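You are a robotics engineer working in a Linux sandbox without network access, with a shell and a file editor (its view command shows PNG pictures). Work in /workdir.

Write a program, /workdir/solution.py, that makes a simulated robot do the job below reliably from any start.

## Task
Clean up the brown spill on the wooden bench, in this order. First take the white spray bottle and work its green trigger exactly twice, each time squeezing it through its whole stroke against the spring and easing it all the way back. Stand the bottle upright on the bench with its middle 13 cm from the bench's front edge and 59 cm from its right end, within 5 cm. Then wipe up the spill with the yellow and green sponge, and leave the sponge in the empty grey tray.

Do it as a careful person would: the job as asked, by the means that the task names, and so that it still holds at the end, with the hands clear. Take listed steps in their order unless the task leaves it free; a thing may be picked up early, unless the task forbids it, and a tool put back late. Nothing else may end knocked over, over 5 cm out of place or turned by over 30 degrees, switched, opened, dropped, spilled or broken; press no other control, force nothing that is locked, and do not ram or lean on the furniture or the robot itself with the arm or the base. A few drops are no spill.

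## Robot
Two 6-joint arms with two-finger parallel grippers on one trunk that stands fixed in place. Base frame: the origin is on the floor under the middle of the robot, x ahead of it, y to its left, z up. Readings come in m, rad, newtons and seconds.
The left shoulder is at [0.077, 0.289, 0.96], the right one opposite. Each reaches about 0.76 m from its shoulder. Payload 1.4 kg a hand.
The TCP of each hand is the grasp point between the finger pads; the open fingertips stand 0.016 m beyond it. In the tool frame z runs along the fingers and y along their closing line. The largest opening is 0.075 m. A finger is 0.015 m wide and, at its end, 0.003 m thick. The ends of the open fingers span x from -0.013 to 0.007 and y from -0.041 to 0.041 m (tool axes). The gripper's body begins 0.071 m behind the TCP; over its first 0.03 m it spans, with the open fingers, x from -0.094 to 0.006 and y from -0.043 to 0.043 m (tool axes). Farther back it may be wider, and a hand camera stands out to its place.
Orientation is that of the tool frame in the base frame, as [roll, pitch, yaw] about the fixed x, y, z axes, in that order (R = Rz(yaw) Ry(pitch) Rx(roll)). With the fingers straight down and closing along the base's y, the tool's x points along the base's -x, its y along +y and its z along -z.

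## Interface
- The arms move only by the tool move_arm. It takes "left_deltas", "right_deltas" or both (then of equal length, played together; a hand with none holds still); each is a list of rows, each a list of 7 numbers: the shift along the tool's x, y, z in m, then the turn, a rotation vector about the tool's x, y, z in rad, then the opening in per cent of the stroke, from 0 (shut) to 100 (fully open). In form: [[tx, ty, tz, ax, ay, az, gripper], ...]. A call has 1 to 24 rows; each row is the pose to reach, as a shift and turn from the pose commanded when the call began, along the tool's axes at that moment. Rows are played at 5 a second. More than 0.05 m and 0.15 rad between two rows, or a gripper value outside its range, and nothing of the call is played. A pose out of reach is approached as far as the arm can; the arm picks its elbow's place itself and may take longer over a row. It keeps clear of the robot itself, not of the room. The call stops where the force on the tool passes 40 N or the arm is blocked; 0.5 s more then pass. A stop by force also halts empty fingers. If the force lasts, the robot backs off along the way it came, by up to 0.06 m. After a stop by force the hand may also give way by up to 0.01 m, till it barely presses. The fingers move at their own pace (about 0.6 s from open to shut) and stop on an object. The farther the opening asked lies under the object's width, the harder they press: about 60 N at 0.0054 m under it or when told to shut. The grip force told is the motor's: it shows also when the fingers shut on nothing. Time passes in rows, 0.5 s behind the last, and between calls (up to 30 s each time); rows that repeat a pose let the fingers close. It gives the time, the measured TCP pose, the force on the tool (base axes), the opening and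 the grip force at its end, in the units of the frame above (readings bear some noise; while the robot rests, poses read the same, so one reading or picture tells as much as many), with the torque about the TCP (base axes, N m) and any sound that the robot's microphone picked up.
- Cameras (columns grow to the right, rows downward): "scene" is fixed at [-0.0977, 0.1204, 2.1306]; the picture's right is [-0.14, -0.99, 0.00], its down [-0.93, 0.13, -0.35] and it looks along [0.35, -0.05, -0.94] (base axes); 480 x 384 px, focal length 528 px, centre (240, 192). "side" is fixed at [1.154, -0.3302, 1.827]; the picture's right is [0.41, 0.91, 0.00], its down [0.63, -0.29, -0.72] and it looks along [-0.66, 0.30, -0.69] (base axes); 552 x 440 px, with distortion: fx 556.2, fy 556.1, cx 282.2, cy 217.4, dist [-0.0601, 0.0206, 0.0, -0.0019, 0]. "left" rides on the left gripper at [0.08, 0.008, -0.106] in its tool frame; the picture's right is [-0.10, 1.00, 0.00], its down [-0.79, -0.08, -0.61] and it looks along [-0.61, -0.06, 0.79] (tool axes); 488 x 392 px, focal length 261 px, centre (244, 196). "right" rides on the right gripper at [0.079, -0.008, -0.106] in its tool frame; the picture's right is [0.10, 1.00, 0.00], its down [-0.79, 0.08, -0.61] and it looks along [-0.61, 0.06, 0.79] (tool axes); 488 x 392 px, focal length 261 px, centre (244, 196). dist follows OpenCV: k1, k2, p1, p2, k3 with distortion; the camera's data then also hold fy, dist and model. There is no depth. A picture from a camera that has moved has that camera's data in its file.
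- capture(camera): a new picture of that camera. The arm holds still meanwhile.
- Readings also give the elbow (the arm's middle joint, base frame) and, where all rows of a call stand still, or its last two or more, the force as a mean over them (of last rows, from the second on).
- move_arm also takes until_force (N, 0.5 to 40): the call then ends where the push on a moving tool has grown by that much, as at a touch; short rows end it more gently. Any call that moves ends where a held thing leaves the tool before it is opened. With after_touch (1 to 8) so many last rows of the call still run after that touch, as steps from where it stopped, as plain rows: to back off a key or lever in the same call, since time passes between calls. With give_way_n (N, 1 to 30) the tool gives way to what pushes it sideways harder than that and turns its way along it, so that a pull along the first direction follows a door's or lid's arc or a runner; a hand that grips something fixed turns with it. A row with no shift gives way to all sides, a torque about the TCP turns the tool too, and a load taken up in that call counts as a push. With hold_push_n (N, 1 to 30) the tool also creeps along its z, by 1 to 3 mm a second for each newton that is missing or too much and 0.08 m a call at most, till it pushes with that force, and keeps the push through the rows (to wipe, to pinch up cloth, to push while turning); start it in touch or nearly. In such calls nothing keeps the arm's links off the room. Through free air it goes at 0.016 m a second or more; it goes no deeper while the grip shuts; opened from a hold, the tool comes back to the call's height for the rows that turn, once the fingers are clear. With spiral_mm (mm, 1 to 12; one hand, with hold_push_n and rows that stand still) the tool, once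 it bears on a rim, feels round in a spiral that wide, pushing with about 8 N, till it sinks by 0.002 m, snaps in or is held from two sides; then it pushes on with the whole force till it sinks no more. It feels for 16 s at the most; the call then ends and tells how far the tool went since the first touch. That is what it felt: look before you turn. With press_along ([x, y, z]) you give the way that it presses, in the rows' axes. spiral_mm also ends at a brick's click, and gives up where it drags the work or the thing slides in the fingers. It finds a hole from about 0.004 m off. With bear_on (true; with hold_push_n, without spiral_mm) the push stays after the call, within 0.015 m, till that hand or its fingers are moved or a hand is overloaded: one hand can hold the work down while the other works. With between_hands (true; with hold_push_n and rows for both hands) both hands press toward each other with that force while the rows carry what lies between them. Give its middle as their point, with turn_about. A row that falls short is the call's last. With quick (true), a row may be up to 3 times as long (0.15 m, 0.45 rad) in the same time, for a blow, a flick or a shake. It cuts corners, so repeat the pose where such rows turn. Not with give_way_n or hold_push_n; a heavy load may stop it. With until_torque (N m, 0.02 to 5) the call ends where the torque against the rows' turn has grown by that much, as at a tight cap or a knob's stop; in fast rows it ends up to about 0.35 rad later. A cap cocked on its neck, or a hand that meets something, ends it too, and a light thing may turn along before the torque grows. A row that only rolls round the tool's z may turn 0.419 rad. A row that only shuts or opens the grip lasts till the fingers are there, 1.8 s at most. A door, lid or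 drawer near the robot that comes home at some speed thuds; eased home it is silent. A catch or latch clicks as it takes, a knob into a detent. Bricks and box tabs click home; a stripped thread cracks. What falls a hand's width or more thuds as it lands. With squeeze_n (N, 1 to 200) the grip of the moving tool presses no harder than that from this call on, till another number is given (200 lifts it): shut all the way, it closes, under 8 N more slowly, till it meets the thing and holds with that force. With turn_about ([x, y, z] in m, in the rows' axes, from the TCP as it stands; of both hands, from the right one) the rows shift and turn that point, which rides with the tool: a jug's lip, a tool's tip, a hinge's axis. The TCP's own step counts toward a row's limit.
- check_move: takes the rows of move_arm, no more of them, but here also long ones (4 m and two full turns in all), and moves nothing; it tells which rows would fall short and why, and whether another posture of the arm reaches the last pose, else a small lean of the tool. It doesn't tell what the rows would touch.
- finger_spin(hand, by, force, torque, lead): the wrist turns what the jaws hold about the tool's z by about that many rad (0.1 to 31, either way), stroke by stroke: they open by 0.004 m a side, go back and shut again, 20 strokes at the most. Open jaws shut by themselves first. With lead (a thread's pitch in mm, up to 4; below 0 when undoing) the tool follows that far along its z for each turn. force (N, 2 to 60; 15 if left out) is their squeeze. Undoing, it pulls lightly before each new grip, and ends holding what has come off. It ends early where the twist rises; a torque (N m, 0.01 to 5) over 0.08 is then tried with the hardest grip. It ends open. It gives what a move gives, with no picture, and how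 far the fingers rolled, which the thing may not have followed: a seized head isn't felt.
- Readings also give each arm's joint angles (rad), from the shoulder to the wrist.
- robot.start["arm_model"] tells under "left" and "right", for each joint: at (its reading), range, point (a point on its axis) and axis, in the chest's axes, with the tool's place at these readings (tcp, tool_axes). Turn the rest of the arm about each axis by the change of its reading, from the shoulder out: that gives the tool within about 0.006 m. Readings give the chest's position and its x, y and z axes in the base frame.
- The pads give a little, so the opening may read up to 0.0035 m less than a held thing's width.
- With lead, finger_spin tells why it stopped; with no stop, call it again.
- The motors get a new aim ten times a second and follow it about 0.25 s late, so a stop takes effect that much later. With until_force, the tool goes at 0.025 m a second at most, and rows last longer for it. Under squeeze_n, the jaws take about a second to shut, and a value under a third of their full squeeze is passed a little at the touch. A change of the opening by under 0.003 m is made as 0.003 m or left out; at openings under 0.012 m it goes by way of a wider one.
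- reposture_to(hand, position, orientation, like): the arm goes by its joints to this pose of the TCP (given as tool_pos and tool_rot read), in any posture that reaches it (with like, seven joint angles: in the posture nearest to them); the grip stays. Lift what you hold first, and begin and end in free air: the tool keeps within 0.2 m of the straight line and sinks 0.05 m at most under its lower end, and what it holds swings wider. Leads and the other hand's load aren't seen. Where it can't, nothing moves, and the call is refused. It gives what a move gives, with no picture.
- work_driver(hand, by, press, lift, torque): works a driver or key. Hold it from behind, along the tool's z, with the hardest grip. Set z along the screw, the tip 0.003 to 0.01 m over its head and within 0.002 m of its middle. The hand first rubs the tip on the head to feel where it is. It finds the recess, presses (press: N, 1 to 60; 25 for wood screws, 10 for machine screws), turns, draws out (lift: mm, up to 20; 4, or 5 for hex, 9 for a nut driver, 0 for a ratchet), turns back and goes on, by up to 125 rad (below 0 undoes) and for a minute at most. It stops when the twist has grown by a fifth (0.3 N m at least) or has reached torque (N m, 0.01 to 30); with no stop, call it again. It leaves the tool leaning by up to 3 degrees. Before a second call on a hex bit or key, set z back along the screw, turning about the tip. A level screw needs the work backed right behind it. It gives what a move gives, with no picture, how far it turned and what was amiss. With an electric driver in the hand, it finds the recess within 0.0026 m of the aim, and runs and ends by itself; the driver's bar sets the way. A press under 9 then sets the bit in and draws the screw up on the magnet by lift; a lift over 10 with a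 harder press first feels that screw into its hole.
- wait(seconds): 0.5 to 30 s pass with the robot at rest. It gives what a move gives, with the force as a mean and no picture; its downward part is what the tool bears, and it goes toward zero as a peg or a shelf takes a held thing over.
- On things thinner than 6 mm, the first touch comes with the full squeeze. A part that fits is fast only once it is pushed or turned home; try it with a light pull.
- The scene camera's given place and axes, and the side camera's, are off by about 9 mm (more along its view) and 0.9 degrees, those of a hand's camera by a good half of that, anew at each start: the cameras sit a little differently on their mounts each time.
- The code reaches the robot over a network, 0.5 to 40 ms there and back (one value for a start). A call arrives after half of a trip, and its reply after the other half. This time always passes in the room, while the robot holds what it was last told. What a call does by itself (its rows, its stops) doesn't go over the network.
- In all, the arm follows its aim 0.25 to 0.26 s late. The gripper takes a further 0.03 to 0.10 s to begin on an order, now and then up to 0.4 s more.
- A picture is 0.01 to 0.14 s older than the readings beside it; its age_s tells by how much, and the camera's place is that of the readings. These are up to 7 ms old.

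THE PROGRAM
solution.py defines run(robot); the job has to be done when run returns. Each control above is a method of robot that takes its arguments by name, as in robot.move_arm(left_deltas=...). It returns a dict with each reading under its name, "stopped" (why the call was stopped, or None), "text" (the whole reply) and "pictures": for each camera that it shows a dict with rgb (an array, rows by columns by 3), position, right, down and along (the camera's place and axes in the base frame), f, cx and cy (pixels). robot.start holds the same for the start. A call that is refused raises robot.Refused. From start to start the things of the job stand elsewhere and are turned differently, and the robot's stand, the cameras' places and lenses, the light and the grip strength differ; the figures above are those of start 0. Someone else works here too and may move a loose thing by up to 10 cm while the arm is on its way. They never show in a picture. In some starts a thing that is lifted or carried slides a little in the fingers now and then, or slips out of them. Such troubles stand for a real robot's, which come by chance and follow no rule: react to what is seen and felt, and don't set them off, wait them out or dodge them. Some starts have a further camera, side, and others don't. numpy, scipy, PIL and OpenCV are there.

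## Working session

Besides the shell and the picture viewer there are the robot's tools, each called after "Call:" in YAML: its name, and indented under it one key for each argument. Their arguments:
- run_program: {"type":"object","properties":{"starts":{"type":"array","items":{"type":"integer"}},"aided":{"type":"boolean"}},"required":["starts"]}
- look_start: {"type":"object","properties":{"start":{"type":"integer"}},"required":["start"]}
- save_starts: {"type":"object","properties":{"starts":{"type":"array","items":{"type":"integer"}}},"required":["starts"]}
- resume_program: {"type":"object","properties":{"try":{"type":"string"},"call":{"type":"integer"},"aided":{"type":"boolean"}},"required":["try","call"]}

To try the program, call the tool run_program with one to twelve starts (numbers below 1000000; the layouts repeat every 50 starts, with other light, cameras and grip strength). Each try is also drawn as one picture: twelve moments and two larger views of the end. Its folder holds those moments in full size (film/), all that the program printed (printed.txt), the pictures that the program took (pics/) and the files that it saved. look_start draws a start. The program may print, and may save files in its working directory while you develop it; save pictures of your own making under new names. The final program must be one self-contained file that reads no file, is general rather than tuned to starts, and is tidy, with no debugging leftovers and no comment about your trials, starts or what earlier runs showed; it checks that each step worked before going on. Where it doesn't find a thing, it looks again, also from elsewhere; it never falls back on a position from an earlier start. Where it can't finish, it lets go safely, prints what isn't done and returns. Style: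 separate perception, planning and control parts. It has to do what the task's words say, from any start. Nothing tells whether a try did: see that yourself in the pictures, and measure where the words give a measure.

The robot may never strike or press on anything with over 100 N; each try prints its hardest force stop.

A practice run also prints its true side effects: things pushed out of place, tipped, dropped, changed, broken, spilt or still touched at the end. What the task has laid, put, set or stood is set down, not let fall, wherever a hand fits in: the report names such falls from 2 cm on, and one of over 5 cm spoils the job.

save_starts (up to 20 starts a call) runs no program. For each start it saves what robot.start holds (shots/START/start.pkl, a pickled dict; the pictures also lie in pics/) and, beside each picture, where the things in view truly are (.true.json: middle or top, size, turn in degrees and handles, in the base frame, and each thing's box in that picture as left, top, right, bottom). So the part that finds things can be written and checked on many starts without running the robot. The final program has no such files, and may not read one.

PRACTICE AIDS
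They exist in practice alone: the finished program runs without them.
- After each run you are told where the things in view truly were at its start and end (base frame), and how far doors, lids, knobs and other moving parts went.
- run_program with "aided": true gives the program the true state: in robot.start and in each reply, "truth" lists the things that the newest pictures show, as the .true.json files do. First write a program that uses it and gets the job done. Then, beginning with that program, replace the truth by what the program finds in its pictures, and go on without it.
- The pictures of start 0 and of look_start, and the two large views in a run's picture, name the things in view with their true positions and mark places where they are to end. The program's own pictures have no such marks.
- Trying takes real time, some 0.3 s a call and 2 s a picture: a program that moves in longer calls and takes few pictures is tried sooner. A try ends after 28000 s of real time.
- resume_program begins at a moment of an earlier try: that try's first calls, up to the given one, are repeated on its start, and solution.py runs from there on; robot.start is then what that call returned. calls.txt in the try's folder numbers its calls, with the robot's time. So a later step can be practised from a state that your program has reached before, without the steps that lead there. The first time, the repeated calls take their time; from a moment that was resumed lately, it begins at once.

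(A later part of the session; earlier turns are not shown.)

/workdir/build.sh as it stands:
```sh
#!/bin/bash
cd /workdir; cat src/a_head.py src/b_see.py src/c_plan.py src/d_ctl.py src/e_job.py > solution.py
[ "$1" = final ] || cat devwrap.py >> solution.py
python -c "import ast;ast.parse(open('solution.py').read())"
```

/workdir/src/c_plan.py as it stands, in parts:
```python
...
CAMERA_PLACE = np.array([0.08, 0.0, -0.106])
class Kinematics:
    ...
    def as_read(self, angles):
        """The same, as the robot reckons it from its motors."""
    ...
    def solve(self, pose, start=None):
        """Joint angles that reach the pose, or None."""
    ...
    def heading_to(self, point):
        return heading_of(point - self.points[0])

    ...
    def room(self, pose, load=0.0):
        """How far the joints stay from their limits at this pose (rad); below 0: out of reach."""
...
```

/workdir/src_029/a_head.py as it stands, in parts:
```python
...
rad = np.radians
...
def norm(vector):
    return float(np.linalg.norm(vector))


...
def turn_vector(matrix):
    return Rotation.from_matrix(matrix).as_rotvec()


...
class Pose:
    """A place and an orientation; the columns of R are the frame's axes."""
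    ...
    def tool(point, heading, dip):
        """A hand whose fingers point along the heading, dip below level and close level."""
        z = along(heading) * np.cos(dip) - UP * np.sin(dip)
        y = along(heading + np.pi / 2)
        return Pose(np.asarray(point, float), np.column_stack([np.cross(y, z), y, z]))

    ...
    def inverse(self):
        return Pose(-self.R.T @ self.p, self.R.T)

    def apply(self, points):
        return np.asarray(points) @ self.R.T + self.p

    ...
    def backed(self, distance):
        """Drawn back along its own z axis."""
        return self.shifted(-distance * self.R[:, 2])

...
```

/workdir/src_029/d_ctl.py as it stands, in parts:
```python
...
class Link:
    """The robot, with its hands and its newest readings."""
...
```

Call:
run_program:
  starts: [100,101,102,103,104,105,106,107,108,109,110,111]

```text
start 100: the program ran to its end; ended at 291 s after 150 calls; force stops 0; side effects: none; picture: runs/032_start100/film.png
truly, at the start (base frame, m): spray bottle trigger middle [0.394, -0.169, 0.945], turned to -0.0 degrees (shut 0.0, open 20.0); spray bottle middle [0.403, -0.133, 0.855], turned 75.0 degrees; bench front strip top [0.45, 0.05, 0.72], turned -90.0 degrees; sponge middle [0.386, 0.132, 0.736]; fittings tray middle [0.397, 0.394, 0.742], turned -121.0 degrees
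truly, at the end (base frame, m): spray bottle trigger middle [0.471, -0.266, 0.945], turned to -0.0 degrees (shut 0.0, open 20.0); spray bottle middle [0.437, -0.253, 0.855], turned 160.0 degrees; bench front strip top [0.45, 0.05, 0.72], turned -90.0 degrees; sponge middle [0.409, 0.404, 0.74]; fittings tray middle [0.397, 0.394, 0.742], turned -121.0 degrees
truly, parts that move: spray bottle trigger turns from 0 (shut) to 20 (open) degrees: -0 at the start, -0 to 20 on the way, -0 at the end; screwdriver reverse button slides from 0 (shut) to 3 (open) mm: -0 at the start, -0 to -0 on the way, -0 at the end; screwdriver forward button slides from 0 (shut) to 3 (open) mm: -0 at the start, -0 to -0 on the way, -0 at the end; screwdriver bit holder turns from 0 (shut) to 360 (open) degrees: 0 at the start, 0 to 0 on the way, 0 at the end
The job is done.

start 101: the program ran to its end; ended at 239 s after 125 calls; force stops 0; side effects: none; picture: runs/032_start101/film.png
truly, at the start (base frame, m): spray bottle trigger middle [0.59, -0.19, 0.945], turned to -0.0 degrees (shut 0.0, open 20.0); spray bottle middle [0.563, -0.214, 0.855], turned -139.0 degrees; bench front strip top [0.5, 0.0, 0.72], turned -90.0 degrees; sponge middle [0.521, 0.062, 0.736]; fittings tray middle [0.528, 0.36, 0.742], turned 64.0 degrees
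truly, at the end (base frame, m): spray bottle trigger middle [0.521, -0.312, 0.945], turned to -0.0 degrees (shut 0.0, open 20.0); spray bottle middle [0.485, -0.306, 0.855], turned 170.0 degrees; bench front strip top [0.5, 0.0, 0.72], turned -90.0 degrees; sponge middle [0.529, 0.362, 0.74]; fittings tray middle [0.528, 0.36, 0.742], turned 64.0 degrees
truly, parts that move: spray bottle trigger turns from 0 (shut) to 20 (open) degrees: -0 at the start, -0 to 20 on the way, -0 at the end; screwdriver reverse button slides from 0 (shut) to 3 (open) mm: -0 at the start, -0 to -0 on the way, -0 at the end; screwdriver forward button slides from 0 (shut) to 3 (open) mm: -0 at the start, -0 to -0 on the way, -0 at the end; screwdriver bit holder turns from 0 (shut) to 360 (open) degrees: 0 at the start, 0 to 0 on the way, 0 at the end
The job is done.

start 102: the program ran to its end; ended at 294 s after 149 calls; force stops 0; side effects: none; picture: runs/032_start102/film.png
truly, at the start (base frame, m): spray bottle trigger middle [0.441, -0.16, 0.945], turned to -0.0 degrees (shut 0.0, open 20.0); spray bottle middle [0.431, -0.124, 0.855], turned 106.0 degrees; bench front strip top [0.5, 0.1, 0.72], turned -90.0 degrees; sponge middle [0.409, 0.168, 0.736]; fittings tray middle [0.505, 0.352, 0.742], turned -43.0 degrees
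truly, at the end (base frame, m): spray bottle trigger middle [0.523, -0.212, 0.945], turned to -0.0 degrees (shut 0.0, open 20.0); spray bottle middle [0.486, -0.212, 0.855], turned -180.0 degrees; bench front strip top [0.5, 0.1, 0.72], turned -90.0 degrees; sponge middle [0.505, 0.357, 0.74]; fittings tray middle [0.503, 0.353, 0.742], turned -43.0 degrees
truly, parts that move: spray bottle trigger turns from 0 (shut) to 20 (open) degrees: -0 at the start, -0 to 20 on the way, -0 at the end; screwdriver reverse button slides from 0 (shut) to 3 (open) mm: -0 at the start, -0 to -0 on the way, -0 at the end; screwdriver forward button slides from 0 (shut) to 3 (open) mm: -0 at the start, -0 to -0 on the way, -0 at the end; screwdriver bit holder turns from 0 (shut) to 360 (open) degrees: 0 at the start, 0 to 0 on the way, 0 at the end
The job is done.

start 103: the program ran to its end; ended at 321 s after 167 calls; force stops 0; side effects: none; picture: runs/032_start103/film.png
truly, at the start (base frame, m): spray bottle trigger middle [0.437, -0.211, 0.945], turned to -0.0 degrees (shut 0.0, open 20.0); spray bottle middle [0.419, -0.178, 0.855], turned 118.0 degrees; bench front strip top [0.5, 0.0, 0.72], turned -90.0 degrees; sponge middle [0.449, 0.125, 0.736]; fittings tray middle [0.457, 0.337, 0.742], turned -60.0 degrees
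truly, at the end (base frame, m): spray bottle trigger middle [0.512, -0.316, 0.945], turned to -0.0 degrees (shut 0.0, open 20.0); spray bottle middle [0.477, -0.304, 0.855], turned 161.0 degrees; bench front strip top [0.5, 0.0, 0.72], turned -90.0 degrees; sponge middle [0.467, 0.341, 0.74]; fittings tray middle [0.457, 0.337, 0.742], turned -60.0 degrees
truly, parts that move: spray bottle trigger turns from 0 (shut) to 20 (open) degrees: -0 at the start, -0 to 20 on the way, -0 at the end; screwdriver reverse button slides from 0 (shut) to 3 (open) mm: -0 at the start, -0 to -0 on the way, -0 at the end; screwdriver forward button slides from 0 (shut) to 3 (open) mm: -0 at the start, -0 to -0 on the way, -0 at the end; screwdriver bit holder turns from 0 (shut) to 360 (open) degrees: 0 at the start, 0 to 0 on the way, 0 at the end
   #STOP 54
Setback: stopped in row 15 (right hand): the held thing left the tool.
The job is done.

start 104: the program ran to its end; ended at 253 s after 129 calls; force stops 0; side effects: none; picture: runs/032_start104/film.png
truly, at the start (base frame, m): spray bottle trigger middle [0.586, -0.101, 0.945], turned to -0.0 degrees (shut 0.0, open 20.0); spray bottle middle [0.554, -0.12, 0.855], turned -150.0 degrees; bench front strip top [0.5, 0.1, 0.72], turned -90.0 degrees; sponge middle [0.412, 0.192, 0.736]; fittings tray middle [0.538, 0.422, 0.742], turned -73.0 degrees
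truly, at the end (base frame, m): spray bottle trigger middle [0.524, -0.212, 0.945], turned to -0.0 degrees (shut 0.0, open 20.0); spray bottle middle [0.487, -0.212, 0.855], turned -180.0 degrees; bench front strip top [0.5, 0.1, 0.72], turned -90.0 degrees; sponge middle [0.543, 0.424, 0.74]; fittings tray middle [0.538, 0.422, 0.742], turned -73.0 degrees
truly, parts that move: spray bottle trigger turns from 0 (shut) to 20 (open) degrees: -0 at the start, -0 to 20 on the way, -0 at the end; screwdriver reverse button slides from 0 (shut) to 3 (open) mm: -0 at the start, -0 to -0 on the way, -0 at the end; screwdriver forward button slides from 0 (shut) to 3 (open) mm: -0 at the start, -0 to -0 on the way, -0 at the end; screwdriver bit holder turns from 0 (shut) to 360 (open) degrees: 0 at the start, 0 to 0 on the way, 0 at the end
The job is done.

start 105: the program ran to its end; ended at 376 s after 200 calls; force stops 0; side effects: none; picture: runs/032_start105/film.png
truly, at the start (base frame, m): spray bottle trigger middle [0.58, -0.123, 0.945], turned to -0.0 degrees (shut 0.0, open 20.0); spray bottle middle [0.616, -0.12, 0.855], turned 5.0 degrees; bench front strip top [0.55, 0.1, 0.72], turned -90.0 degrees; sponge middle [0.517, 0.186, 0.736]; fittings tray middle [0.498, 0.448, 0.742], turned 153.0 degrees
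truly, at the end (base frame, m): spray bottle trigger middle [0.573, -0.207, 0.945], turned to -0.0 degrees (shut 0.0, open 20.0); spray bottle middle [0.537, -0.213, 0.855], turned -169.0 degrees; bench front strip top [0.55, 0.1, 0.72], turned -90.0 degrees; sponge middle [0.494, 0.451, 0.74]; fittings tray middle [0.496, 0.448, 0.742], turned 153.0 degrees
truly, parts that move: spray bottle trigger turns from 0 (shut) to 20 (open) degrees: -0 at the start, -0 to 20 on the way, -0 at the end; screwdriver reverse button slides from 0 (shut) to 3 (open) mm: -0 at the start, -0 to -0 on the way, -0 at the end; screwdriver forward button slides from 0 (shut) to 3 (open) mm: -0 at the start, -0 to -0 on the way, -0 at the end; screwdriver bit holder turns from 0 (shut) to 360 (open) degrees: 0 at the start, 0 to 0 on the way, 0 at the end
The job is done.

start 106: the program ran to its end; ended at 302 s after 151 calls; force stops 0; side effects: none; picture: runs/032_start106/film.png
truly, at the start (base frame, m): spray bottle trigger middle [0.509, -0.151, 0.945], turned to -0.0 degrees (shut 0.0, open 20.0); spray bottle middle [0.507, -0.115, 0.855], turned 93.0 degrees; bench front strip top [0.55, 0.05, 0.72], turned -90.0 degrees; sponge middle [0.563, 0.111, 0.736]; fittings tray middle [0.615, 0.383, 0.742], turned -31.0 degrees
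truly, at the end (base frame, m): spray bottle trigger middle [0.574, -0.268, 0.945], turned to -0.0 degrees (shut 0.0, open 20.0); spray bottle middle [0.537, -0.268, 0.855], turned 180.0 degrees; bench front strip top [0.55, 0.05, 0.72], turned -90.0 degrees; sponge middle [0.613, 0.388, 0.74]; fittings tray middle [0.613, 0.383, 0.742], turned -31.0 degrees
truly, parts that move: spray bottle trigger turns from 0 (shut) to 20 (open) degrees: -0 at the start, -0 to 20 on the way, -0 at the end; screwdriver reverse button slides from 0 (shut) to 3 (open) mm: -0 at the start, -0 to -0 on the way, -0 at the end; screwdriver forward button slides from 0 (shut) to 3 (open) mm: -0 at the start, -0 to -0 on the way, -0 at the end; screwdriver bit holder turns from 0 (shut) to 360 (open) degrees: 0 at the start, 0 to 0 on the way, 0 at the end
The job is done.

start 107: the program ran to its end; ended at 282 s after 148 calls; force stops 0; side effects: none; picture: runs/032_start107/film.png
truly, at the start (base frame, m): spray bottle trigger middle [0.446, -0.161, 0.945], turned to -0.0 degrees (shut 0.0, open 20.0); spray bottle middle [0.468, -0.132, 0.855], turned 52.0 degrees; bench front strip top [0.45, 0.05, 0.72], turned -90.0 degrees; sponge middle [0.386, 0.15, 0.736]; fittings tray middle [0.379, 0.283, 0.742], turned -92.0 degrees; left door panel middle [0.746, -0.225, 0.78], turned 1.0 degrees
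truly, at the end (base frame, m): spray bottle trigger middle [0.468, -0.265, 0.945], turned to -0.0 degrees (shut 0.0, open 20.0); spray bottle middle [0.434, -0.253, 0.855], turned 161.0 degrees; bench front strip top [0.45, 0.05, 0.72], turned -90.0 degrees; sponge middle [0.389, 0.283, 0.74]; fittings tray middle [0.379, 0.283, 0.742], turned -92.0 degrees
truly, parts that move: spray bottle trigger turns from 0 (shut) to 20 (open) degrees: -0 at the start, -0 to 20 on the way, -0 at the end; screwdriver reverse button slides from 0 (shut) to 3 (open) mm: -0 at the start, -0 to -0 on the way, -0 at the end; screwdriver forward button slides from 0 (shut) to 3 (open) mm: -0 at the start, -0 to -0 on the way, -0 at the end; screwdriver bit holder turns from 0 (shut) to 360 (open) degrees: 0 at the start, 0 to 0 on the way, 0 at the end
   # 141 left hand out of reach, approached as far as the arm can: row 7 (row 7: the arm would meet the robot's body; short by 0.012 m and 0.0 rad)
Setback: the left hand fell short.
   # 142 left hand out of reach, approached as far as the arm can: row 1 (row 1: the arm would meet the robot's body; short by 0.011 m and 0.017 rad)
Setback: the left hand fell short.
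   # 143 left hand out of reach, approached as far as the arm can: row 1 (row 1: the arm would meet the robot's body; short by 0.012 m and 0.017 rad)
Setback: the left hand fell short.
   # 144 left hand out of reach, approached as far as the arm can: row 1 (row 1: the arm would meet the robot's body; short by 0.011 m and 0.017 rad)
Setback: the left hand fell short.
   # 145 left hand out of reach, approached as far as the arm can: row 1 (row 1: the arm would meet the robot's body; short by 0.012 m and 0.017 rad)
Setback: the left hand fell short.
   # 146 left hand out of reach, approached as far as the arm can: row 1 (row 1: the arm would meet the robot's body; short by 0.011 m and 0.017 rad)
Setback: the left hand fell short.
   # 147 left hand out of reach, approached as far as the arm can: row 1 (row 1: the arm would meet the robot's body; short by 0.011 m and 0.017 rad)
Setback: the left hand fell short.
   # 148 left hand out of reach, approached as far as the arm can: row 1 (row 1: the arm would meet the robot's body; short by 0.012 m and 0.017 rad)
Setback: the left hand fell short.
Giving up: there were too many setbacks. Not done: leaving the sponge in the tray.

start 108: the program ran to its end; ended at 284 s after 153 calls; force stops 0; side effects: none; picture: runs/032_start108/film.png
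truly, at the start (base frame, m): spray bottle trigger middle [0.502, -0.129, 0.945], turned to -0.0 degrees (shut 0.0, open 20.0); spray bottle middle [0.493, -0.165, 0.855], turned -106.0 degrees; bench front strip top [0.45, 0.05, 0.72], turned -90.0 degrees; sponge middle [0.515, 0.137, 0.736]; fittings tray middle [0.43, 0.35, 0.742], turned 33.0 degrees
truly, at the end (base frame, m): spray bottle trigger middle [0.473, -0.279, 0.945], turned to -0.0 degrees (shut 0.0, open 20.0); spray bottle middle [0.439, -0.267, 0.855], turned 160.0 degrees; bench front strip top [0.45, 0.05, 0.72], turned -90.0 degrees; sponge middle [0.429, 0.349, 0.74]; fittings tray middle [0.43, 0.35, 0.742], turned 33.0 degrees
truly, parts that move: spray bottle trigger turns from 0 (shut) to 20 (open) degrees: -0 at the start, -0 to 20 on the way, -0 at the end; screwdriver reverse button slides from 0 (shut) to 3 (open) mm: -0 at the start, -0 to -0 on the way, -0 at the end; screwdriver forward button slides from 0 (shut) to 3 (open) mm: -0 at the start, -0 to -0 on the way, -0 at the end; screwdriver bit holder turns from 0 (shut) to 360 (open) degrees: 0 at the start, 0 to 0 on the way, 0 at the end
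   #STOP 36
Setback: stopped in row 6 (right hand): the held thing left the tool.
The job is done.

start 109: the program ran to its end; ended at 293 s after 150 calls; force stops 0; side effects: none; picture: runs/032_start109/film.png
truly, at the start (base frame, m): spray bottle trigger middle [0.452, -0.101, 0.945], turned to -0.0 degrees (shut 0.0, open 20.0); spray bottle middle [0.483, -0.122, 0.855], turned -34.0 degrees; bench front strip top [0.55, 0.05, 0.72], turned -90.0 degrees; sponge middle [0.498, 0.17, 0.736]; fittings tray middle [0.562, 0.363, 0.742], turned 160.0 degrees
truly, at the end (base frame, m): spray bottle trigger middle [0.574, -0.255, 0.945], turned to -0.0 degrees (shut 0.0, open 20.0); spray bottle middle [0.537, -0.255, 0.855], turned -179.0 degrees; bench front strip top [0.55, 0.05, 0.72], turned -90.0 degrees; sponge middle [0.559, 0.376, 0.74]; fittings tray middle [0.557, 0.364, 0.742], turned 160.0 degrees
truly, parts that move: spray bottle trigger turns from 0 (shut) to 20 (open) degrees: -0 at the start, -0 to 20 on the way, -0 at the end; screwdriver reverse button slides from 0 (shut) to 3 (open) mm: -0 at the start, -0 to -0 on the way, -0 at the end; screwdriver forward button slides from 0 (shut) to 3 (open) mm: -0 at the start, -0 to -0 on the way, -0 at the end; screwdriver bit holder turns from 0 (shut) to 360 (open) degrees: 0 at the start, 0 to 0 on the way, 0 at the end
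The job is done.

start 110: the program ran to its end; ended at 291 s after 148 calls; force stops 0; side effects: none; picture: runs/032_start110/film.png
truly, at the start (base frame, m): spray bottle trigger middle [0.448, -0.172, 0.945], turned to -0.0 degrees (shut 0.0, open 20.0); spray bottle middle [0.432, -0.139, 0.855], turned 116.0 degrees; bench front strip top [0.5, 0.05, 0.72], turned -90.0 degrees; sponge middle [0.493, 0.149, 0.736]; fittings tray middle [0.507, 0.343, 0.742], turned -58.0 degrees
truly, at the end (base frame, m): spray bottle trigger middle [0.528, -0.264, 0.945], turned to -0.0 degrees (shut 0.0, open 20.0); spray bottle middle [0.492, -0.258, 0.855], turned 170.0 degrees; bench front strip top [0.5, 0.05, 0.72], turned -90.0 degrees; sponge middle [0.514, 0.348, 0.74]; fittings tray middle [0.507, 0.343, 0.742], turned -58.0 degrees
truly, parts that move: spray bottle trigger turns from 0 (shut) to 20 (open) degrees: -0 at the start, -0 to 20 on the way, -0 at the end; screwdriver reverse button slides from 0 (shut) to 3 (open) mm: -0 at the start, -0 to -0 on the way, -0 at the end; screwdriver forward button slides from 0 (shut) to 3 (open) mm: -0 at the start, -0 to -0 on the way, -0 at the end; screwdriver bit holder turns from 0 (shut) to 360 (open) degrees: 0 at the start, 0 to 0 on the way, 0 at the end
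The job is done.

start 111: the program ran to its end; ended at 239 s after 119 calls; force stops 0; side effects: none; picture: runs/032_start111/film.png
truly, at the start (base frame, m): spray bottle trigger middle [0.565, -0.208, 0.945], turned to -0.0 degrees (shut 0.0, open 20.0); spray bottle middle [0.528, -0.206, 0.855], turned 177.0 degrees; bench front strip top [0.5, 0.0, 0.72], turned -90.0 degrees; sponge middle [0.451, 0.126, 0.736]; fittings tray middle [0.579, 0.27, 0.742], turned 10.0 degrees
truly, at the end (base frame, m): spray bottle trigger middle [0.523, -0.31, 0.945], turned to -0.0 degrees (shut 0.0, open 20.0); spray bottle middle [0.487, -0.303, 0.855], turned 170.0 degrees; bench front strip top [0.5, 0.0, 0.72], turned -90.0 degrees; sponge middle [0.502, 0.067, 0.736]; fittings tray middle [0.579, 0.27, 0.742], turned 10.0 degrees; screwdriver battery middle [0.721, 0.26, 0.741], turned 8.0 degrees; padded batten middle [0.8, -0.005, 0.743], turned -91.0 degrees; cordless screwdriver middle [0.711, 0.336, 0.741], turned 8.0 degrees; screwdriver reverse button middle [0.707, 0.358, 0.763], slid to -0.0 (shut 0.0, open 0.003); screwdriver forward button middle [0.704, 0.38, 0.763], slid to -0.0 (shut 0.0, open 0.003); screwdriver bit holder middle [0.697, 0.43, 0.741], turned to 0.0 degrees (shut 0.0, open 360.0)
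truly, parts that move: spray bottle trigger turns from 0 (shut) to 20 (open) degrees: -0 at the start, -0 to 20 on the way, -0 at the end; screwdriver reverse button slides from 0 (shut) to 3 (open) mm: -0 at the start, -0 to -0 on the way, -0 at the end; screwdriver forward button slides from 0 (shut) to 3 (open) mm: -0 at the start, -0 to -0 on the way, -0 at the end; screwdriver bit holder turns from 0 (shut) to 360 (open) degrees: 0 at the start, 0 to 0 on the way, 0 at the end
Giving up: the left hand cannot take the sponge to its place. Not done: leaving the sponge in the tray.
```

```bash
cd /workdir; cat lg.py; python lg.py runs/032_start107 132 144; python lg.py runs/032_start111 108 119
```

```text
import pickle,sys,numpy as np
np.set_printoptions(suppress=True,precision=3,linewidth=220)
from scipy.spatial.transform import Rotation as Ro
log=pickle.load(open(sys.argv[1]+'/log.pkl','rb')); lo,hi=int(sys.argv[2]),int(sys.argv[3]); hands=sys.argv[4] if len(sys.argv)>4 else 'lr'
for i,(n,k,r) in enumerate(log):
    if not lo<=i<=hi: continue
    s=f'{i} {n[:4]} '+' '.join(f'{a[0]}{len(b)}' if a.endswith('deltas') else f'{a[:3]}={b}' for a,b in k.items())
    if 'left_tool_pos' in r:
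        for h in ('left','right'):
            if h[0] in hands:
                z=Ro.from_euler('xyz',r[h+'_tool_rot']).as_matrix()[:,2]
                s+=f" |{np.array(r[h+'_tool_pos'])} h{np.degrees(np.arctan2(z[1],z[0])):.0f} d{-np.degrees(np.arcsin(z[2])):.0f} w={r[h+'_gripper_width']} ff={r[h+'_finger_force']:.0f} F={np.round(r.get(h+'_mean force',r[h+'_force'])).astype(int)}"
                if 'j' in hands: s+=f" q={np.round(r[h+'_joint angles'],2)}"
        for t in r.get('truth') or []:
            if t['name']=='spray bottle' and 's' not in hands: s+=f" B{t['centre']} y{t['yaw']:.0f} t{t['tilt']} f{t['foot_top_z'][0]}"
            if t['name']=='spray bottle trigger' and abs(t['now'])>0.4: s+=f" trig{t['now']}"
            if t['name']=='sponge' and 's' in hands: s+=f" S{t['centre']}"
    if r.get('heard'): s+=f" heard {r['heard']}"
    if r.get('stopped'): s+=' STOP '+r['stopped'][:60]
    print(s)
132 move l13 |[0.331 0.285 0.813] h-4 d61 w=0.0339 ff=7 F=[ 4  0 -1] |[ 0.28  -0.497  1.06 ] h3 d70 w=0.075 ff=0 F=[-1  3 -2]
133 capt cam=left
134 move l5 |[0.37  0.283 0.814] h-2 d61 w=0.0339 ff=6 F=[-3  0  0] |[ 0.28  -0.497  1.06 ] h3 d70 w=0.075 ff=0 F=[-1  2 -2]
135 move l8 |[0.374 0.284 0.757] h-2 d61 w=0.0339 ff=7 F=[-2  0  4] |[ 0.28  -0.498  1.06 ] h3 d70 w=0.075 ff=0 F=[-1  4 -3]
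136 move l2 |[0.374 0.284 0.756] h-2 d60 w=0.0339 ff=7 F=[0 0 4] |[ 0.28  -0.498  1.06 ] h3 d70 w=0.075 ff=0 F=[ 0  3 -3]
137 move l15 |[0.37  0.284 0.753] h-1 d61 w=0.0745 ff=0 F=[ 0 -1  3] |[ 0.28  -0.498  1.06 ] h3 d70 w=0.075 ff=0 F=[-1  3 -3]
138 wait sec=1.0 |[0.37  0.284 0.753] h-1 d61 w=0.0745 ff=0 F=[ 0 -1  2] |[ 0.28  -0.498  1.06 ] h3 d70 w=0.075 ff=0 F=[-1  3 -2]
139 move l7 |[0.369 0.284 0.814] h-1 d62 w=0.0745 ff=0 F=[-1  0 -3] |[ 0.28  -0.498  1.06 ] h3 d70 w=0.075 ff=0 F=[-1  2 -2]
140 move l4 |[0.368 0.283 0.893] h-2 d62 w=0.0745 ff=0 F=[ 0  0 -4] |[ 0.28  -0.498  1.06 ] h3 d70 w=0.075 ff=0 F=[-1  2 -2]
141 move l8 |[0.248 0.29  0.953] h-3 d62 w=0.0745 ff=0 F=[ 0 -1  1] |[ 0.28  -0.498  1.06 ] h3 d70 w=0.075 ff=0 F=[-1  2 -3]
142 move l2 |[0.248 0.29  0.953] h-3 d62 w=0.0745 ff=0 F=[1 0 2] |[ 0.28  -0.498  1.06 ] h3 d70 w=0.075 ff=0 F=[-2  3 -2]
143 move l2 |[0.248 0.29  0.953] h-3 d62 w=0.0745 ff=0 F=[ 2 -1  1] |[ 0.28  -0.498  1.06 ] h3 d70 w=0.075 ff=0 F=[ 0  3 -2]
144 move l2 |[0.248 0.29  0.953] h-3 d62 w=0.0745 ff=0 F=[2 0 1] |[ 0.28  -0.498  1.06 ] h3 d70 w=0.075 ff=0 F=[-1  2 -2]
108 move l11 |[0.522 0.168 0.795] h-49 d66 w=0.042 ff=6 F=[-2  0 -2] |[ 0.279 -0.498  1.059] h-3 d69 w=0.0749 ff=0 F=[-1  3 -2]
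109 move l17 |[0.565 0.315 0.807] h-86 d62 w=0.042 ff=6 F=[-7 -1  0] |[ 0.279 -0.498  1.059] h-3 d69 w=0.0749 ff=0 F=[-1  2 -3]
110 move l2 |[0.565 0.316 0.804] h-88 d62 w=0.042 ff=6 F=[-3 -1 -1] |[ 0.279 -0.498  1.059] h-3 d69 w=0.0749 ff=0 F=[-1  2 -1]
111 capt cam=left
112 move l24 |[0.504 0.081 0.796] h-26 d65 w=0.042 ff=6 F=[-4  4 -1] |[ 0.279 -0.499  1.06 ] h-3 d69 w=0.0749 ff=0 F=[-1  2 -2]
113 move l2 |[0.502 0.074 0.797] h-25 d65 w=0.042 ff=6 F=[-2  2 -1] |[ 0.279 -0.499  1.06 ] h-3 d69 w=0.0749 ff=0 F=[-1  2 -3]
114 move l9 |[0.499 0.075 0.743] h-25 d64 w=0.042 ff=6 F=[-3  2  3] |[ 0.279 -0.499  1.06 ] h-3 d69 w=0.0749 ff=0 F=[-1  2 -2]
115 move l2 |[0.499 0.076 0.742] h-25 d64 w=0.042 ff=6 F=[0 0 2] |[ 0.279 -0.499  1.06 ] h-3 d69 w=0.0749 ff=0 F=[-1  2 -2]
116 move l15 |[0.495 0.078 0.738] h-24 d65 w=0.0749 ff=0 F=[-1  0  1] |[ 0.279 -0.499  1.06 ] h-3 d69 w=0.0749 ff=0 F=[-1  2 -2]
117 wait sec=1.0 |[0.495 0.078 0.738] h-24 d65 w=0.0749 ff=0 F=[-1  1  1] |[ 0.279 -0.499  1.06 ] h-3 d69 w=0.0749 ff=0 F=[-1  2 -2]
118 move l7 |[0.495 0.078 0.792] h-24 d65 w=0.0749 ff=0 F=[-1  0 -2] |[ 0.279 -0.499  1.06 ] h-3 d69 w=0.0749 ff=0 F=[ 0  1 -2]
119 move l4 |[0.496 0.077 0.873] h-24 d66 w=0.0749 ff=0 F=[ 1  2 -2] |[ 0.279 -0.499  1.06 ] h-3 d69 w=0.0749 ff=0 F=[-2  1 -1]
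```

```bash
cd /workdir; cat src/a_head.py src/b_see.py src/c_plan.py src/d_ctl.py > solution.py; cat >> solution.py <<'E'

def run(robot):
    import pickle
    link=Link(robot); out=[]
    rng=np.random.default_rng(0)
    for hand in link.hands:
        s=1 if hand.name=='left' else -1
        n=0
        while n<170:
            pose=Pose.tool((rng.uniform(0.15,0.36),s*rng.uniform(0.0,0.5),rng.uniform(0.78,1.12)),0,0)
            pose=Pose.tool(pose.p,hand.arm.heading_to(pose.p)*rng.uniform(0,1)+rad(rng.uniform(-50,50)),rad(rng.uniform(20,75)))
            q=hand.arm.solve(pose)
            if q is None or hand.arm.room(pose)<0.03: continue
            cmd=hand.arm.as_read(q)[0]; l=hand.command.inverse()@cmd
            r=robot.check_move(**{hand.name+'_deltas':[[float(v) for v in (*l.p,*turn_vector(l.R),100)]]})
            out.append((hand.name,cmd.p,cmd.R,q,r['text'])); n+=1
    pickle.dump(out,open('body.pkl','wb'))
    print(collections.Counter(o[4][:60] for o in out).most_common(6))
E
```

```text
(no output)
```

Call:
run_program:
  starts: [7]
  aided: true

```text
start 7: the program ran to its end; ended at 15 s after 340 calls; force stops 0; side effects: sponge was laid on the spill, not wiped over it; picture: runs/033_start7/film.png
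truly, at the start (base frame, m): spray bottle trigger middle [0.446, -0.161, 0.945], turned to -0.0 degrees (shut 0.0, open 20.0); spray bottle middle [0.468, -0.132, 0.855], turned 52.0 degrees; bench front strip top [0.45, 0.05, 0.72], turned -90.0 degrees; sponge middle [0.386, 0.15, 0.736]; fittings tray middle [0.379, 0.283, 0.742], turned -92.0 degrees
truly, at the end (base frame, m): spray bottle trigger middle [0.446, -0.161, 0.945], turned to -0.0 degrees (shut 0.0, open 20.0); spray bottle middle [0.468, -0.132, 0.855], turned 52.0 degrees; bench front strip top [0.45, 0.05, 0.72], turned -90.0 degrees; sponge middle [0.386, 0.15, 0.736]; fittings tray middle [0.379, 0.283, 0.742], turned -92.0 degrees
truly, parts that move: spray bottle trigger turns from 0 (shut) to 20 (open) degrees: -0 at the start, -0 to -0 on the way, -0 at the end
[('every row is in reach', 295), ('right hand would fall short: row 1 (row 1: the arm would mee', 25), ('left hand would fall short: row 1 (row 1: the arm would meet', 20)]
```

```bash
cd /workdir; ./build.sh; cat > t38.py <<'E'
from lib import *
D=pickle.load(open('runs/033_start7/body.pkl','rb'))
rows=[]
for h,p,R,q,t in D:
    P=Pose(p,R); s=1 if h=='left' else -1
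    cam=P.apply(CAMERA_PLACE)*(1,s,1); sh=np.array([0.077,0.289,0.96])
    rows.append((norm(cam-sh),'short' in t,h,np.round(cam,3),np.round(P.backed(0.185).p*(1,s,1),3),np.round(q,2),t[t.find('(row 1: ')+8:][:75] if 'short' in t else ''))
rows.sort(key=lambda r:r[0])
for r in rows:
    if r[1] or r[0]<0.11: print('%.3f'%r[0],*r[1:])
E
python t38.py
```

```text
0.048 True right [0.124 0.277 0.956] [0.134 0.273 1.068] [ 0.44 -0.84  2.64  0.65  1.45 -0.11] the arm would meet the robot's body; short by 0.058 m and 0.175 rad; no cle
0.051 True right [0.085 0.242 0.94 ] [0.142 0.253 1.036] [ 0.3  -0.56  2.7   0.78  1.68  0.46] the arm would meet the robot's body; short by 0.105 m and 0.122 rad; no cle
0.059 True right [0.132 0.308 0.952] [0.164 0.343 1.054] [-0.52 -0.52  2.6   0.71  1.67  0.28] the arm would meet the robot's body; short by 0.029 m and 0.175 rad; no cle
0.059 True left [0.104 0.262 1.005] [0.128 0.267 1.115] [ 0.2  -0.8   2.44  0.97  1.79  0.35] the arm would meet the robot's body; short by 0.008 m and 0.017 rad; no cle
0.063 True left [0.108 0.286 0.906] [0.132 0.281 1.015] [ 0.25 -0.76  2.84  0.5   1.58  0.01] the arm would meet the robot's body; short by 0.056 m and 0.157 rad; no cle
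0.063 True right [0.125 0.271 0.924] [0.127 0.273 1.036] [ 0.47 -0.9   2.78  0.49  1.45 -0.08] the arm would meet the robot's body; short by 0.08 m and 0.279 rad; no clea
0.067 True right [0.089 0.23  0.989] [0.124 0.196 1.09 ] [ 0.96 -0.49  2.45  0.85  1.61  0.15] the arm would meet the robot's body; short by 0.109 m and 0.279 rad; no cle
0.071 False right [0.139 0.256 0.967] [0.153 0.238 1.077] [ 0.72 -0.62  2.54  0.67  1.38 -0.26] 
0.073 True left [0.1   0.353 0.934] [0.135 0.366 1.04 ] [-0.61 -0.6   2.69  0.61  1.46 -0.22] the arm would meet the robot's body; short by 0.11 m and 0.175 rad; no clea
0.073 True right [0.118 0.299 0.9  ] [0.138 0.33  1.006] [-0.58 -0.65  2.84  0.52  1.73  0.36] the arm would meet the robot's body; short by 0.066 m and 0.384 rad; no cle
0.074 True left [0.119 0.298 0.899] [0.135 0.262 1.004] [ 0.71 -0.63  2.84  0.53  1.39 -0.4 ] the arm would meet the robot's body; short by 0.058 m and 0.332 rad; no cle
0.076 False left [0.151 0.288 0.946] [0.157 0.314 1.055] [-0.52 -0.73  2.64  0.85  1.97  0.77] 
0.078 True left [0.148 0.286 0.928] [0.187 0.272 1.032] [ 0.24 -0.4   2.63  0.5   1.54 -0.08] the arm would meet the robot's body; short by 0.008 m and 0.017 rad; no cle
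0.079 True right [0.154 0.274 0.949] [0.139 0.293 1.058] [ 0.31 -0.97  2.7   0.47  1.16 -0.25] the arm would meet the robot's body; short by 0.024 m and 0.105 rad; anothe
0.080 True right [0.109 0.242 0.904] [0.137 0.257 1.012] [ 0.19 -0.69  2.82  0.59  1.87  0.58] the arm would meet the robot's body; short by 0.094 m and 0.279 rad; anothe
0.080 False left [0.153 0.304 0.979] [0.138 0.316 1.09 ] [ 0.09 -0.95  2.56  0.66  1.08 -0.38] 
0.082 True left [0.113 0.348 0.916] [0.155 0.372 1.018] [-0.61 -0.39  2.69  0.49  1.54 -0.1 ] the arm would meet the robot's body; short by 0.109 m and 0.192 rad; no cle
0.085 True left [0.135 0.348 0.944] [0.133 0.347 1.056] [-0.62 -0.83  2.69  0.47  1.64  0.06] the arm would meet the robot's body; short by 0.094 m and 0.279 rad; no cle
0.087 False left [0.155 0.264 0.991] [0.141 0.272 1.103] [ 0.4  -0.87  2.52  0.57  1.44 -0.09] 
0.088 False left [0.136 0.286 1.026] [0.132 0.282 1.138] [-0.12 -0.88  2.35  0.95  2.04  0.47] 
0.093 True right [0.127 0.213 0.938] [0.162 0.224 1.044] [ 0.4  -0.5   2.62  0.66  1.85  0.64] the arm would meet the robot's body; short by 0.079 m and 0.157 rad; anothe
0.095 True left [0.127 0.26  0.885] [0.165 0.271 0.99 ] [ 0.1  -0.41  2.82  0.33  1.73  0.35] the arm would meet the robot's body; short by 0.005 m and 0.017 rad; no cle
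0.096 False right [0.169 0.276 0.938] [0.155 0.29  1.049] [ 0.25 -0.85  2.72  0.34  1.25 -0.19] 
0.096 False right [0.142 0.353 0.99 ] [0.14  0.356 1.102] [-0.5  -0.77  2.49  0.64  1.37 -0.16] 
0.096 False right [0.118 0.324 1.04 ] [0.135 0.289 1.145] [ 0.54 -0.76  2.31  1.24  1.29 -0.6 ] 
0.100 False left [0.123 0.204 0.985] [0.141 0.173 1.092] [ 1.02 -0.41  2.38  0.69  1.55 -0.04] 
0.102 True right [0.13  0.204 0.941] [0.164 0.183 1.046] [ 0.79 -0.31  2.51  0.51  1.64  0.18] the arm would meet the robot's body; short by 0.104 m and 0.209 rad; anothe
0.102 False left [0.161 0.261 1.01 ] [0.14  0.284 1.118] [ 0.39 -0.93  2.47  0.58  1.18 -0.22] 
0.102 False left [0.105 0.383 0.99 ] [0.136 0.391 1.097] [-0.7  -0.58  2.44  0.83  1.36 -0.4 ] 
0.102 False left [0.156 0.335 0.914] [0.159 0.336 1.026] [-0.4  -0.67  2.76  0.29  1.64  0.07] 
0.102 False left [0.157 0.257 1.015] [0.166 0.252 1.127] [ 0.47 -0.64  2.35  0.73  1.49 -0.09] 
0.103 True right [0.17  0.264 0.924] [0.139 0.235 1.028] [ 0.38 -0.93  2.75  0.56  2.58  0.73] the arm would meet the robot's body; short by 0.04 m and 0.471 rad; another
0.103 False left [0.165 0.241 0.933] [0.17  0.247 1.045] [ 0.14 -0.65  2.64  0.69  2.14  0.82] 
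0.105 False right [0.167 0.338 0.983] [0.181 0.353 1.094] [-0.49 -0.54  2.44  0.65  1.69  0.19] 
0.108 False right [0.176 0.286 0.919] [0.189 0.279 1.03 ] [ 0.3  -0.5   2.67  0.35  1.31 -0.3 ] 
0.109 False right [0.15  0.239 1.023] [0.158 0.268 1.131] [-0.13 -0.71  2.32  1.31  2.05  1.13] 
0.110 False left [0.163 0.303 1.026] [0.146 0.305 1.137] [-0.01 -0.84  2.37  0.66  1.49 -0.05] 
0.139 True right [0.171 0.265 0.862] [0.146 0.247 0.97 ] [ 0.26 -0.8   3.    0.08  2.32  0.54] the arm would meet the robot's body; short by 0.007 m and 0.052 rad; no cle
0.140 True right [0.114 0.162 0.913] [0.142 0.167 1.021] [ 0.77 -0.35  2.62  0.54  1.99  0.87] the arm would meet the robot's body; short by 0.136 m and 0.227 rad; anothe
0.151 True right [0.182 0.339 0.863] [0.159 0.325 0.972] [-0.35 -0.65  3.01 -0.23  1.78  0.15] the arm would meet the robot's body; short by 0.004 m and 0.035 rad; no cle
0.160 True left [0.18  0.337 0.848] [0.166 0.354 0.958] [-0.17 -0.56  2.95  0.14  0.74 -0.81] the arm would meet the robot's body; short by 0.016 m and 0.122 rad; no cle
0.160 True left [0.164 0.373 0.856] [0.182 0.374 0.967] [-0.43 -0.2   2.81 -0.06  1.36 -0.3 ] the arm would meet the robot's body; short by 0.015 m and 0.035 rad; no cle
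0.160 True left [0.152 0.193 0.856] [0.168 0.175 0.966] [ 0.86 -0.07  2.71 -0.08  1.58  0.01] the arm would meet the robot's body; short by 0.009 m and 0.052 rad; no cle
0.163 True right [0.184 0.329 0.844] [0.18  0.314 0.955] [-0.4  -0.49  2.97 -0.    2.26  0.69] the arm would meet the robot's body; short by 0.013 m and 0.14 rad; no clea
0.163 True left [0.13  0.404 0.858] [0.167 0.422 0.963] [-0.76 -0.02  2.7   0.06  1.44 -0.29] the arm would meet the robot's body; short by 0.013 m and 0.017 rad; no cle
0.168 True left [0.186 0.238 0.842] [0.175 0.245 0.954] [ 0.48 -0.29  2.95 -0.43  1.48 -0.07] the arm would meet the robot's body; short by 0.013 m and 0.105 rad; no cle
0.173 True left [0.103 0.423 0.854] [0.145 0.408 0.957] [-0.62 -0.16  2.83  0.24  1.25 -0.93] the arm would meet the robot's body; short by 0.016 m and 0.017 rad; no cle
0.179 True right [0.182 0.383 0.85 ] [0.18  0.383 0.962] [-0.71 -0.22  2.85 -0.26  1.81  0.26] the arm would meet the robot's body; short by 0.009 m and 0.07 rad; no clea
0.186 True left [0.162 0.18  0.836] [0.136 0.191 0.945] [ 0.84 -0.25  3.   -0.6   1.93  0.22] the arm would meet the robot's body; short by 0.016 m and 0.14 rad; no clea
0.191 True left [0.139 0.411 0.827] [0.125 0.412 0.939] [-0.81 -0.29  2.99 -0.27  0.93 -0.59] the arm would meet the robot's body; short by 0.053 m and 0.157 rad; no cle
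0.203 True left [0.203 0.294 0.802] [0.198 0.275 0.912] [-0.09 -0.12  2.98 -0.21  2.45  0.97] the arm would meet the robot's body; short by 0.078 m and 0.332 rad; no cle
0.210 True right [0.182 0.381 0.802] [0.164 0.389 0.913] [-0.51 -0.01  3.01 -0.65  0.95 -0.47] the arm would meet the robot's body; short by 0.048 m and 0.209 rad; no cle
0.219 True left [0.161 0.418 0.804] [0.148 0.414 0.916] [-0.78  0.05  2.96 -0.73  1.2  -0.31] the arm would meet the robot's body; short by 0.087 m and 0.209 rad; no cle
0.220 True right [0.17  0.157 0.811] [0.175 0.155 0.923] [ 0.89  0.18  2.74 -0.53  1.57  0.02] the arm would meet the robot's body; short by 0.086 m and 0.227 rad; no cle
0.226 True right [0.201 0.227 0.782] [0.178 0.22  0.892] [ 0.4   0.22  3.02 -0.95  2.2   0.49] the arm would meet the robot's body; short by 0.071 m and 0.279 rad; anothe
0.239 True right [0.176 0.112 0.833] [0.187 0.1   0.944] [ 1.01  0.25  2.48 -0.24  1.56  0.01] the arm would meet the robot's body; short by 0.06 m and 0.14 rad; no clear
0.248 True right [0.217 0.18  0.787] [0.207 0.169 0.899] [ 0.52  0.19  2.73 -0.04  2.46  1.24] the arm would meet the robot's body; short by 0.063 m and 0.279 rad; anothe
0.258 True left [0.158 0.129 0.775] [0.135 0.109 0.883] [1.01 0.32 2.61 0.46 2.62 1.85] the arm would meet the robot's body; short by 0.064 m and 0.367 rad; no cle
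0.263 True right [0.17  0.074 0.839] [0.157 0.081 0.95 ] [ 1.05  0.15  2.55 -0.36  2.07  0.44] the arm would meet the robot's body; short by 0.052 m and 0.122 rad; no cle
0.267 True right [0.157 0.082 0.812] [0.146 0.085 0.924] [ 1.06  0.22  2.61 -0.4   2.18  0.6 ] the arm would meet the robot's body; short by 0.084 m and 0.157 rad; no cle
0.281 True right [0.138 0.016 0.934] [0.195 0.015 1.031] [1.   0.32 1.95 0.73 1.79 0.98] the arm would meet the other arm; short by 0.024 m and 0.017 rad; no clear 
0.285 True left [0.199 0.131 0.757] [0.199 0.173 0.861] [ 0.86  0.57  2.87 -1.38  0.92 -0.31] the arm would meet the robot's body; short by 0.051 m and 0.419 rad; no cle
0.338 True right [ 0.158 -0.007  0.817] [ 0.151 -0.01   0.929] [1.15 0.46 2.1  0.64 2.42 1.65] the arm would meet the robot's body; short by 0.078 m and 0.175 rad; no cle
```

```bash
cd /workdir; cat src/a_head.py src/b_see.py src/c_plan.py src/d_ctl.py > solution.py; cat >> solution.py <<'E'

def run(robot):
    import pickle
    link=Link(robot); out=[]
    rng=np.random.default_rng(1)
    for hand,N in zip(link.hands,(400,200)):
        s=1 if hand.name=='left' else -1
        n=0
        while n<N:
            p=np.array([rng.uniform(0.24,0.39),s*rng.uniform(0.05,0.48),rng.uniform(0.74,0.92)])
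            pose=Pose.tool(p,hand.arm.heading_to(p)+rad(rng.uniform(-60,60)),rad(rng.uniform(35,66) if s>0 else rng.uniform(5,45)))
            q=hand.arm.solve(pose)
            if q is None or hand.arm.room(pose)<0.03: continue
            cmd=hand.arm.as_read(q)[0]; l=hand.command.inverse()@cmd
            via=hand.command.inverse()@Pose(np.array([0.45,cmd.p[1],0.92]),cmd.R)
            r=robot.check_move(**{hand.name+'_deltas':[[float(v) for v in (*x.p,*turn_vector(x.R),100)] for x in (via,l)]})
            out.append((hand.name,cmd.p,cmd.R,q,r['text'])); n+=1
    pickle.dump(out,open('body.pkl','wb'))
    print(collections.Counter(o[4][:60] for o in out).most_common(6))
E
```

```text
(no output)
```

Call:
run_program:
  starts: [7]
  aided: true

```text
start 7: the program ran to its end; ended at 26 s after 600 calls; force stops 0; side effects: sponge was laid on the spill, not wiped over it; picture: runs/034_start7/film.png
truly, at the start (base frame, m): spray bottle trigger middle [0.446, -0.161, 0.945], turned to -0.0 degrees (shut 0.0, open 20.0); spray bottle middle [0.468, -0.132, 0.855], turned 52.0 degrees; bench front strip top [0.45, 0.05, 0.72], turned -90.0 degrees; sponge middle [0.386, 0.15, 0.736]; fittings tray middle [0.379, 0.283, 0.742], turned -92.0 degrees
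truly, at the end (base frame, m): spray bottle trigger middle [0.446, -0.161, 0.945], turned to -0.0 degrees (shut 0.0, open 20.0); spray bottle middle [0.468, -0.132, 0.855], turned 52.0 degrees; bench front strip top [0.45, 0.05, 0.72], turned -90.0 degrees; sponge middle [0.386, 0.15, 0.736]; fittings tray middle [0.379, 0.283, 0.742], turned -92.0 degrees
truly, parts that move: spray bottle trigger turns from 0 (shut) to 20 (open) degrees: -0 at the start, -0 to -0 on the way, -0 at the end
[('every row is in reach', 515), ('left hand would fall short: row 2 (row 2: the arm would meet', 60), ('right hand would fall short: row 2 (row 2: the arm would mee', 25)]
```

```bash
cd /workdir; ./build.sh; cat > t39.py <<'E'
from lib import *
D=pickle.load(open('runs/033_start7/body.pkl','rb'))+[d for d in pickle.load(open('runs/034_start7/body.pkl','rb')) if 'row 1' not in d[4]]
img=np.full((600,1500,3),255,np.uint8)
for k,pt in enumerate([CAMERA_PLACE,np.array([0,0,-0.185]),np.array([0,0,-0.12])]):
    for x in np.arange(0.1,0.35,0.05): cv2.line(img,(int(k*500+(x-0.08)*1800),0),(int(k*500+(x-0.08)*1800),600),(200,200,200)); cv2.putText(img,'%.2f'%x,(int(k*500+(x-0.08)*1800),595),0,0.4,(0,0,0))
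    for z in np.arange(0.75,1.1,0.05): cv2.line(img,(k*500,int((1.08-z)*1700)),(k*500+490,int((1.08-z)*1700)),(200,200,200)); cv2.putText(img,'%.2f'%z,(k*500,int((1.08-z)*1700)),0,0.4,(0,0,0))
    for h,p,R,q,t in D:
        c=Pose(p,R).apply(pt)
        if c[0]<0.35: cv2.circle(img,(int(k*500+(c[0]-0.08)*1800),int((1.08-c[2])*1700)),3,(0,0,255) if 'body' in t else (0,160,0),-1)
cv2.imwrite('v/a.png',img)
import glob,json
T=[]
for s in range(50):
    for f in glob.glob(f'shots/{s}/**/*scene*.true.json',recursive=True)+glob.glob(f'shots/{s}/**/*side*.true.json',recursive=True):
        j=json.load(open(f)); j=j if isinstance(j,list) else j.get('things',j)
        d={t['name']:t for t in j}
        if 'fittings tray' in d and 'sponge' in d: T.append((*d['fittings tray']['centre'][:2],*d['sponge']['centre'][:2])); break
T=np.array(T); print(len(T),T.min(0),T.max(0))
E
python t39.py
```

```text
50 [0.379 0.261 0.375 0.062] [0.615 0.459 0.595 0.3  ]
```

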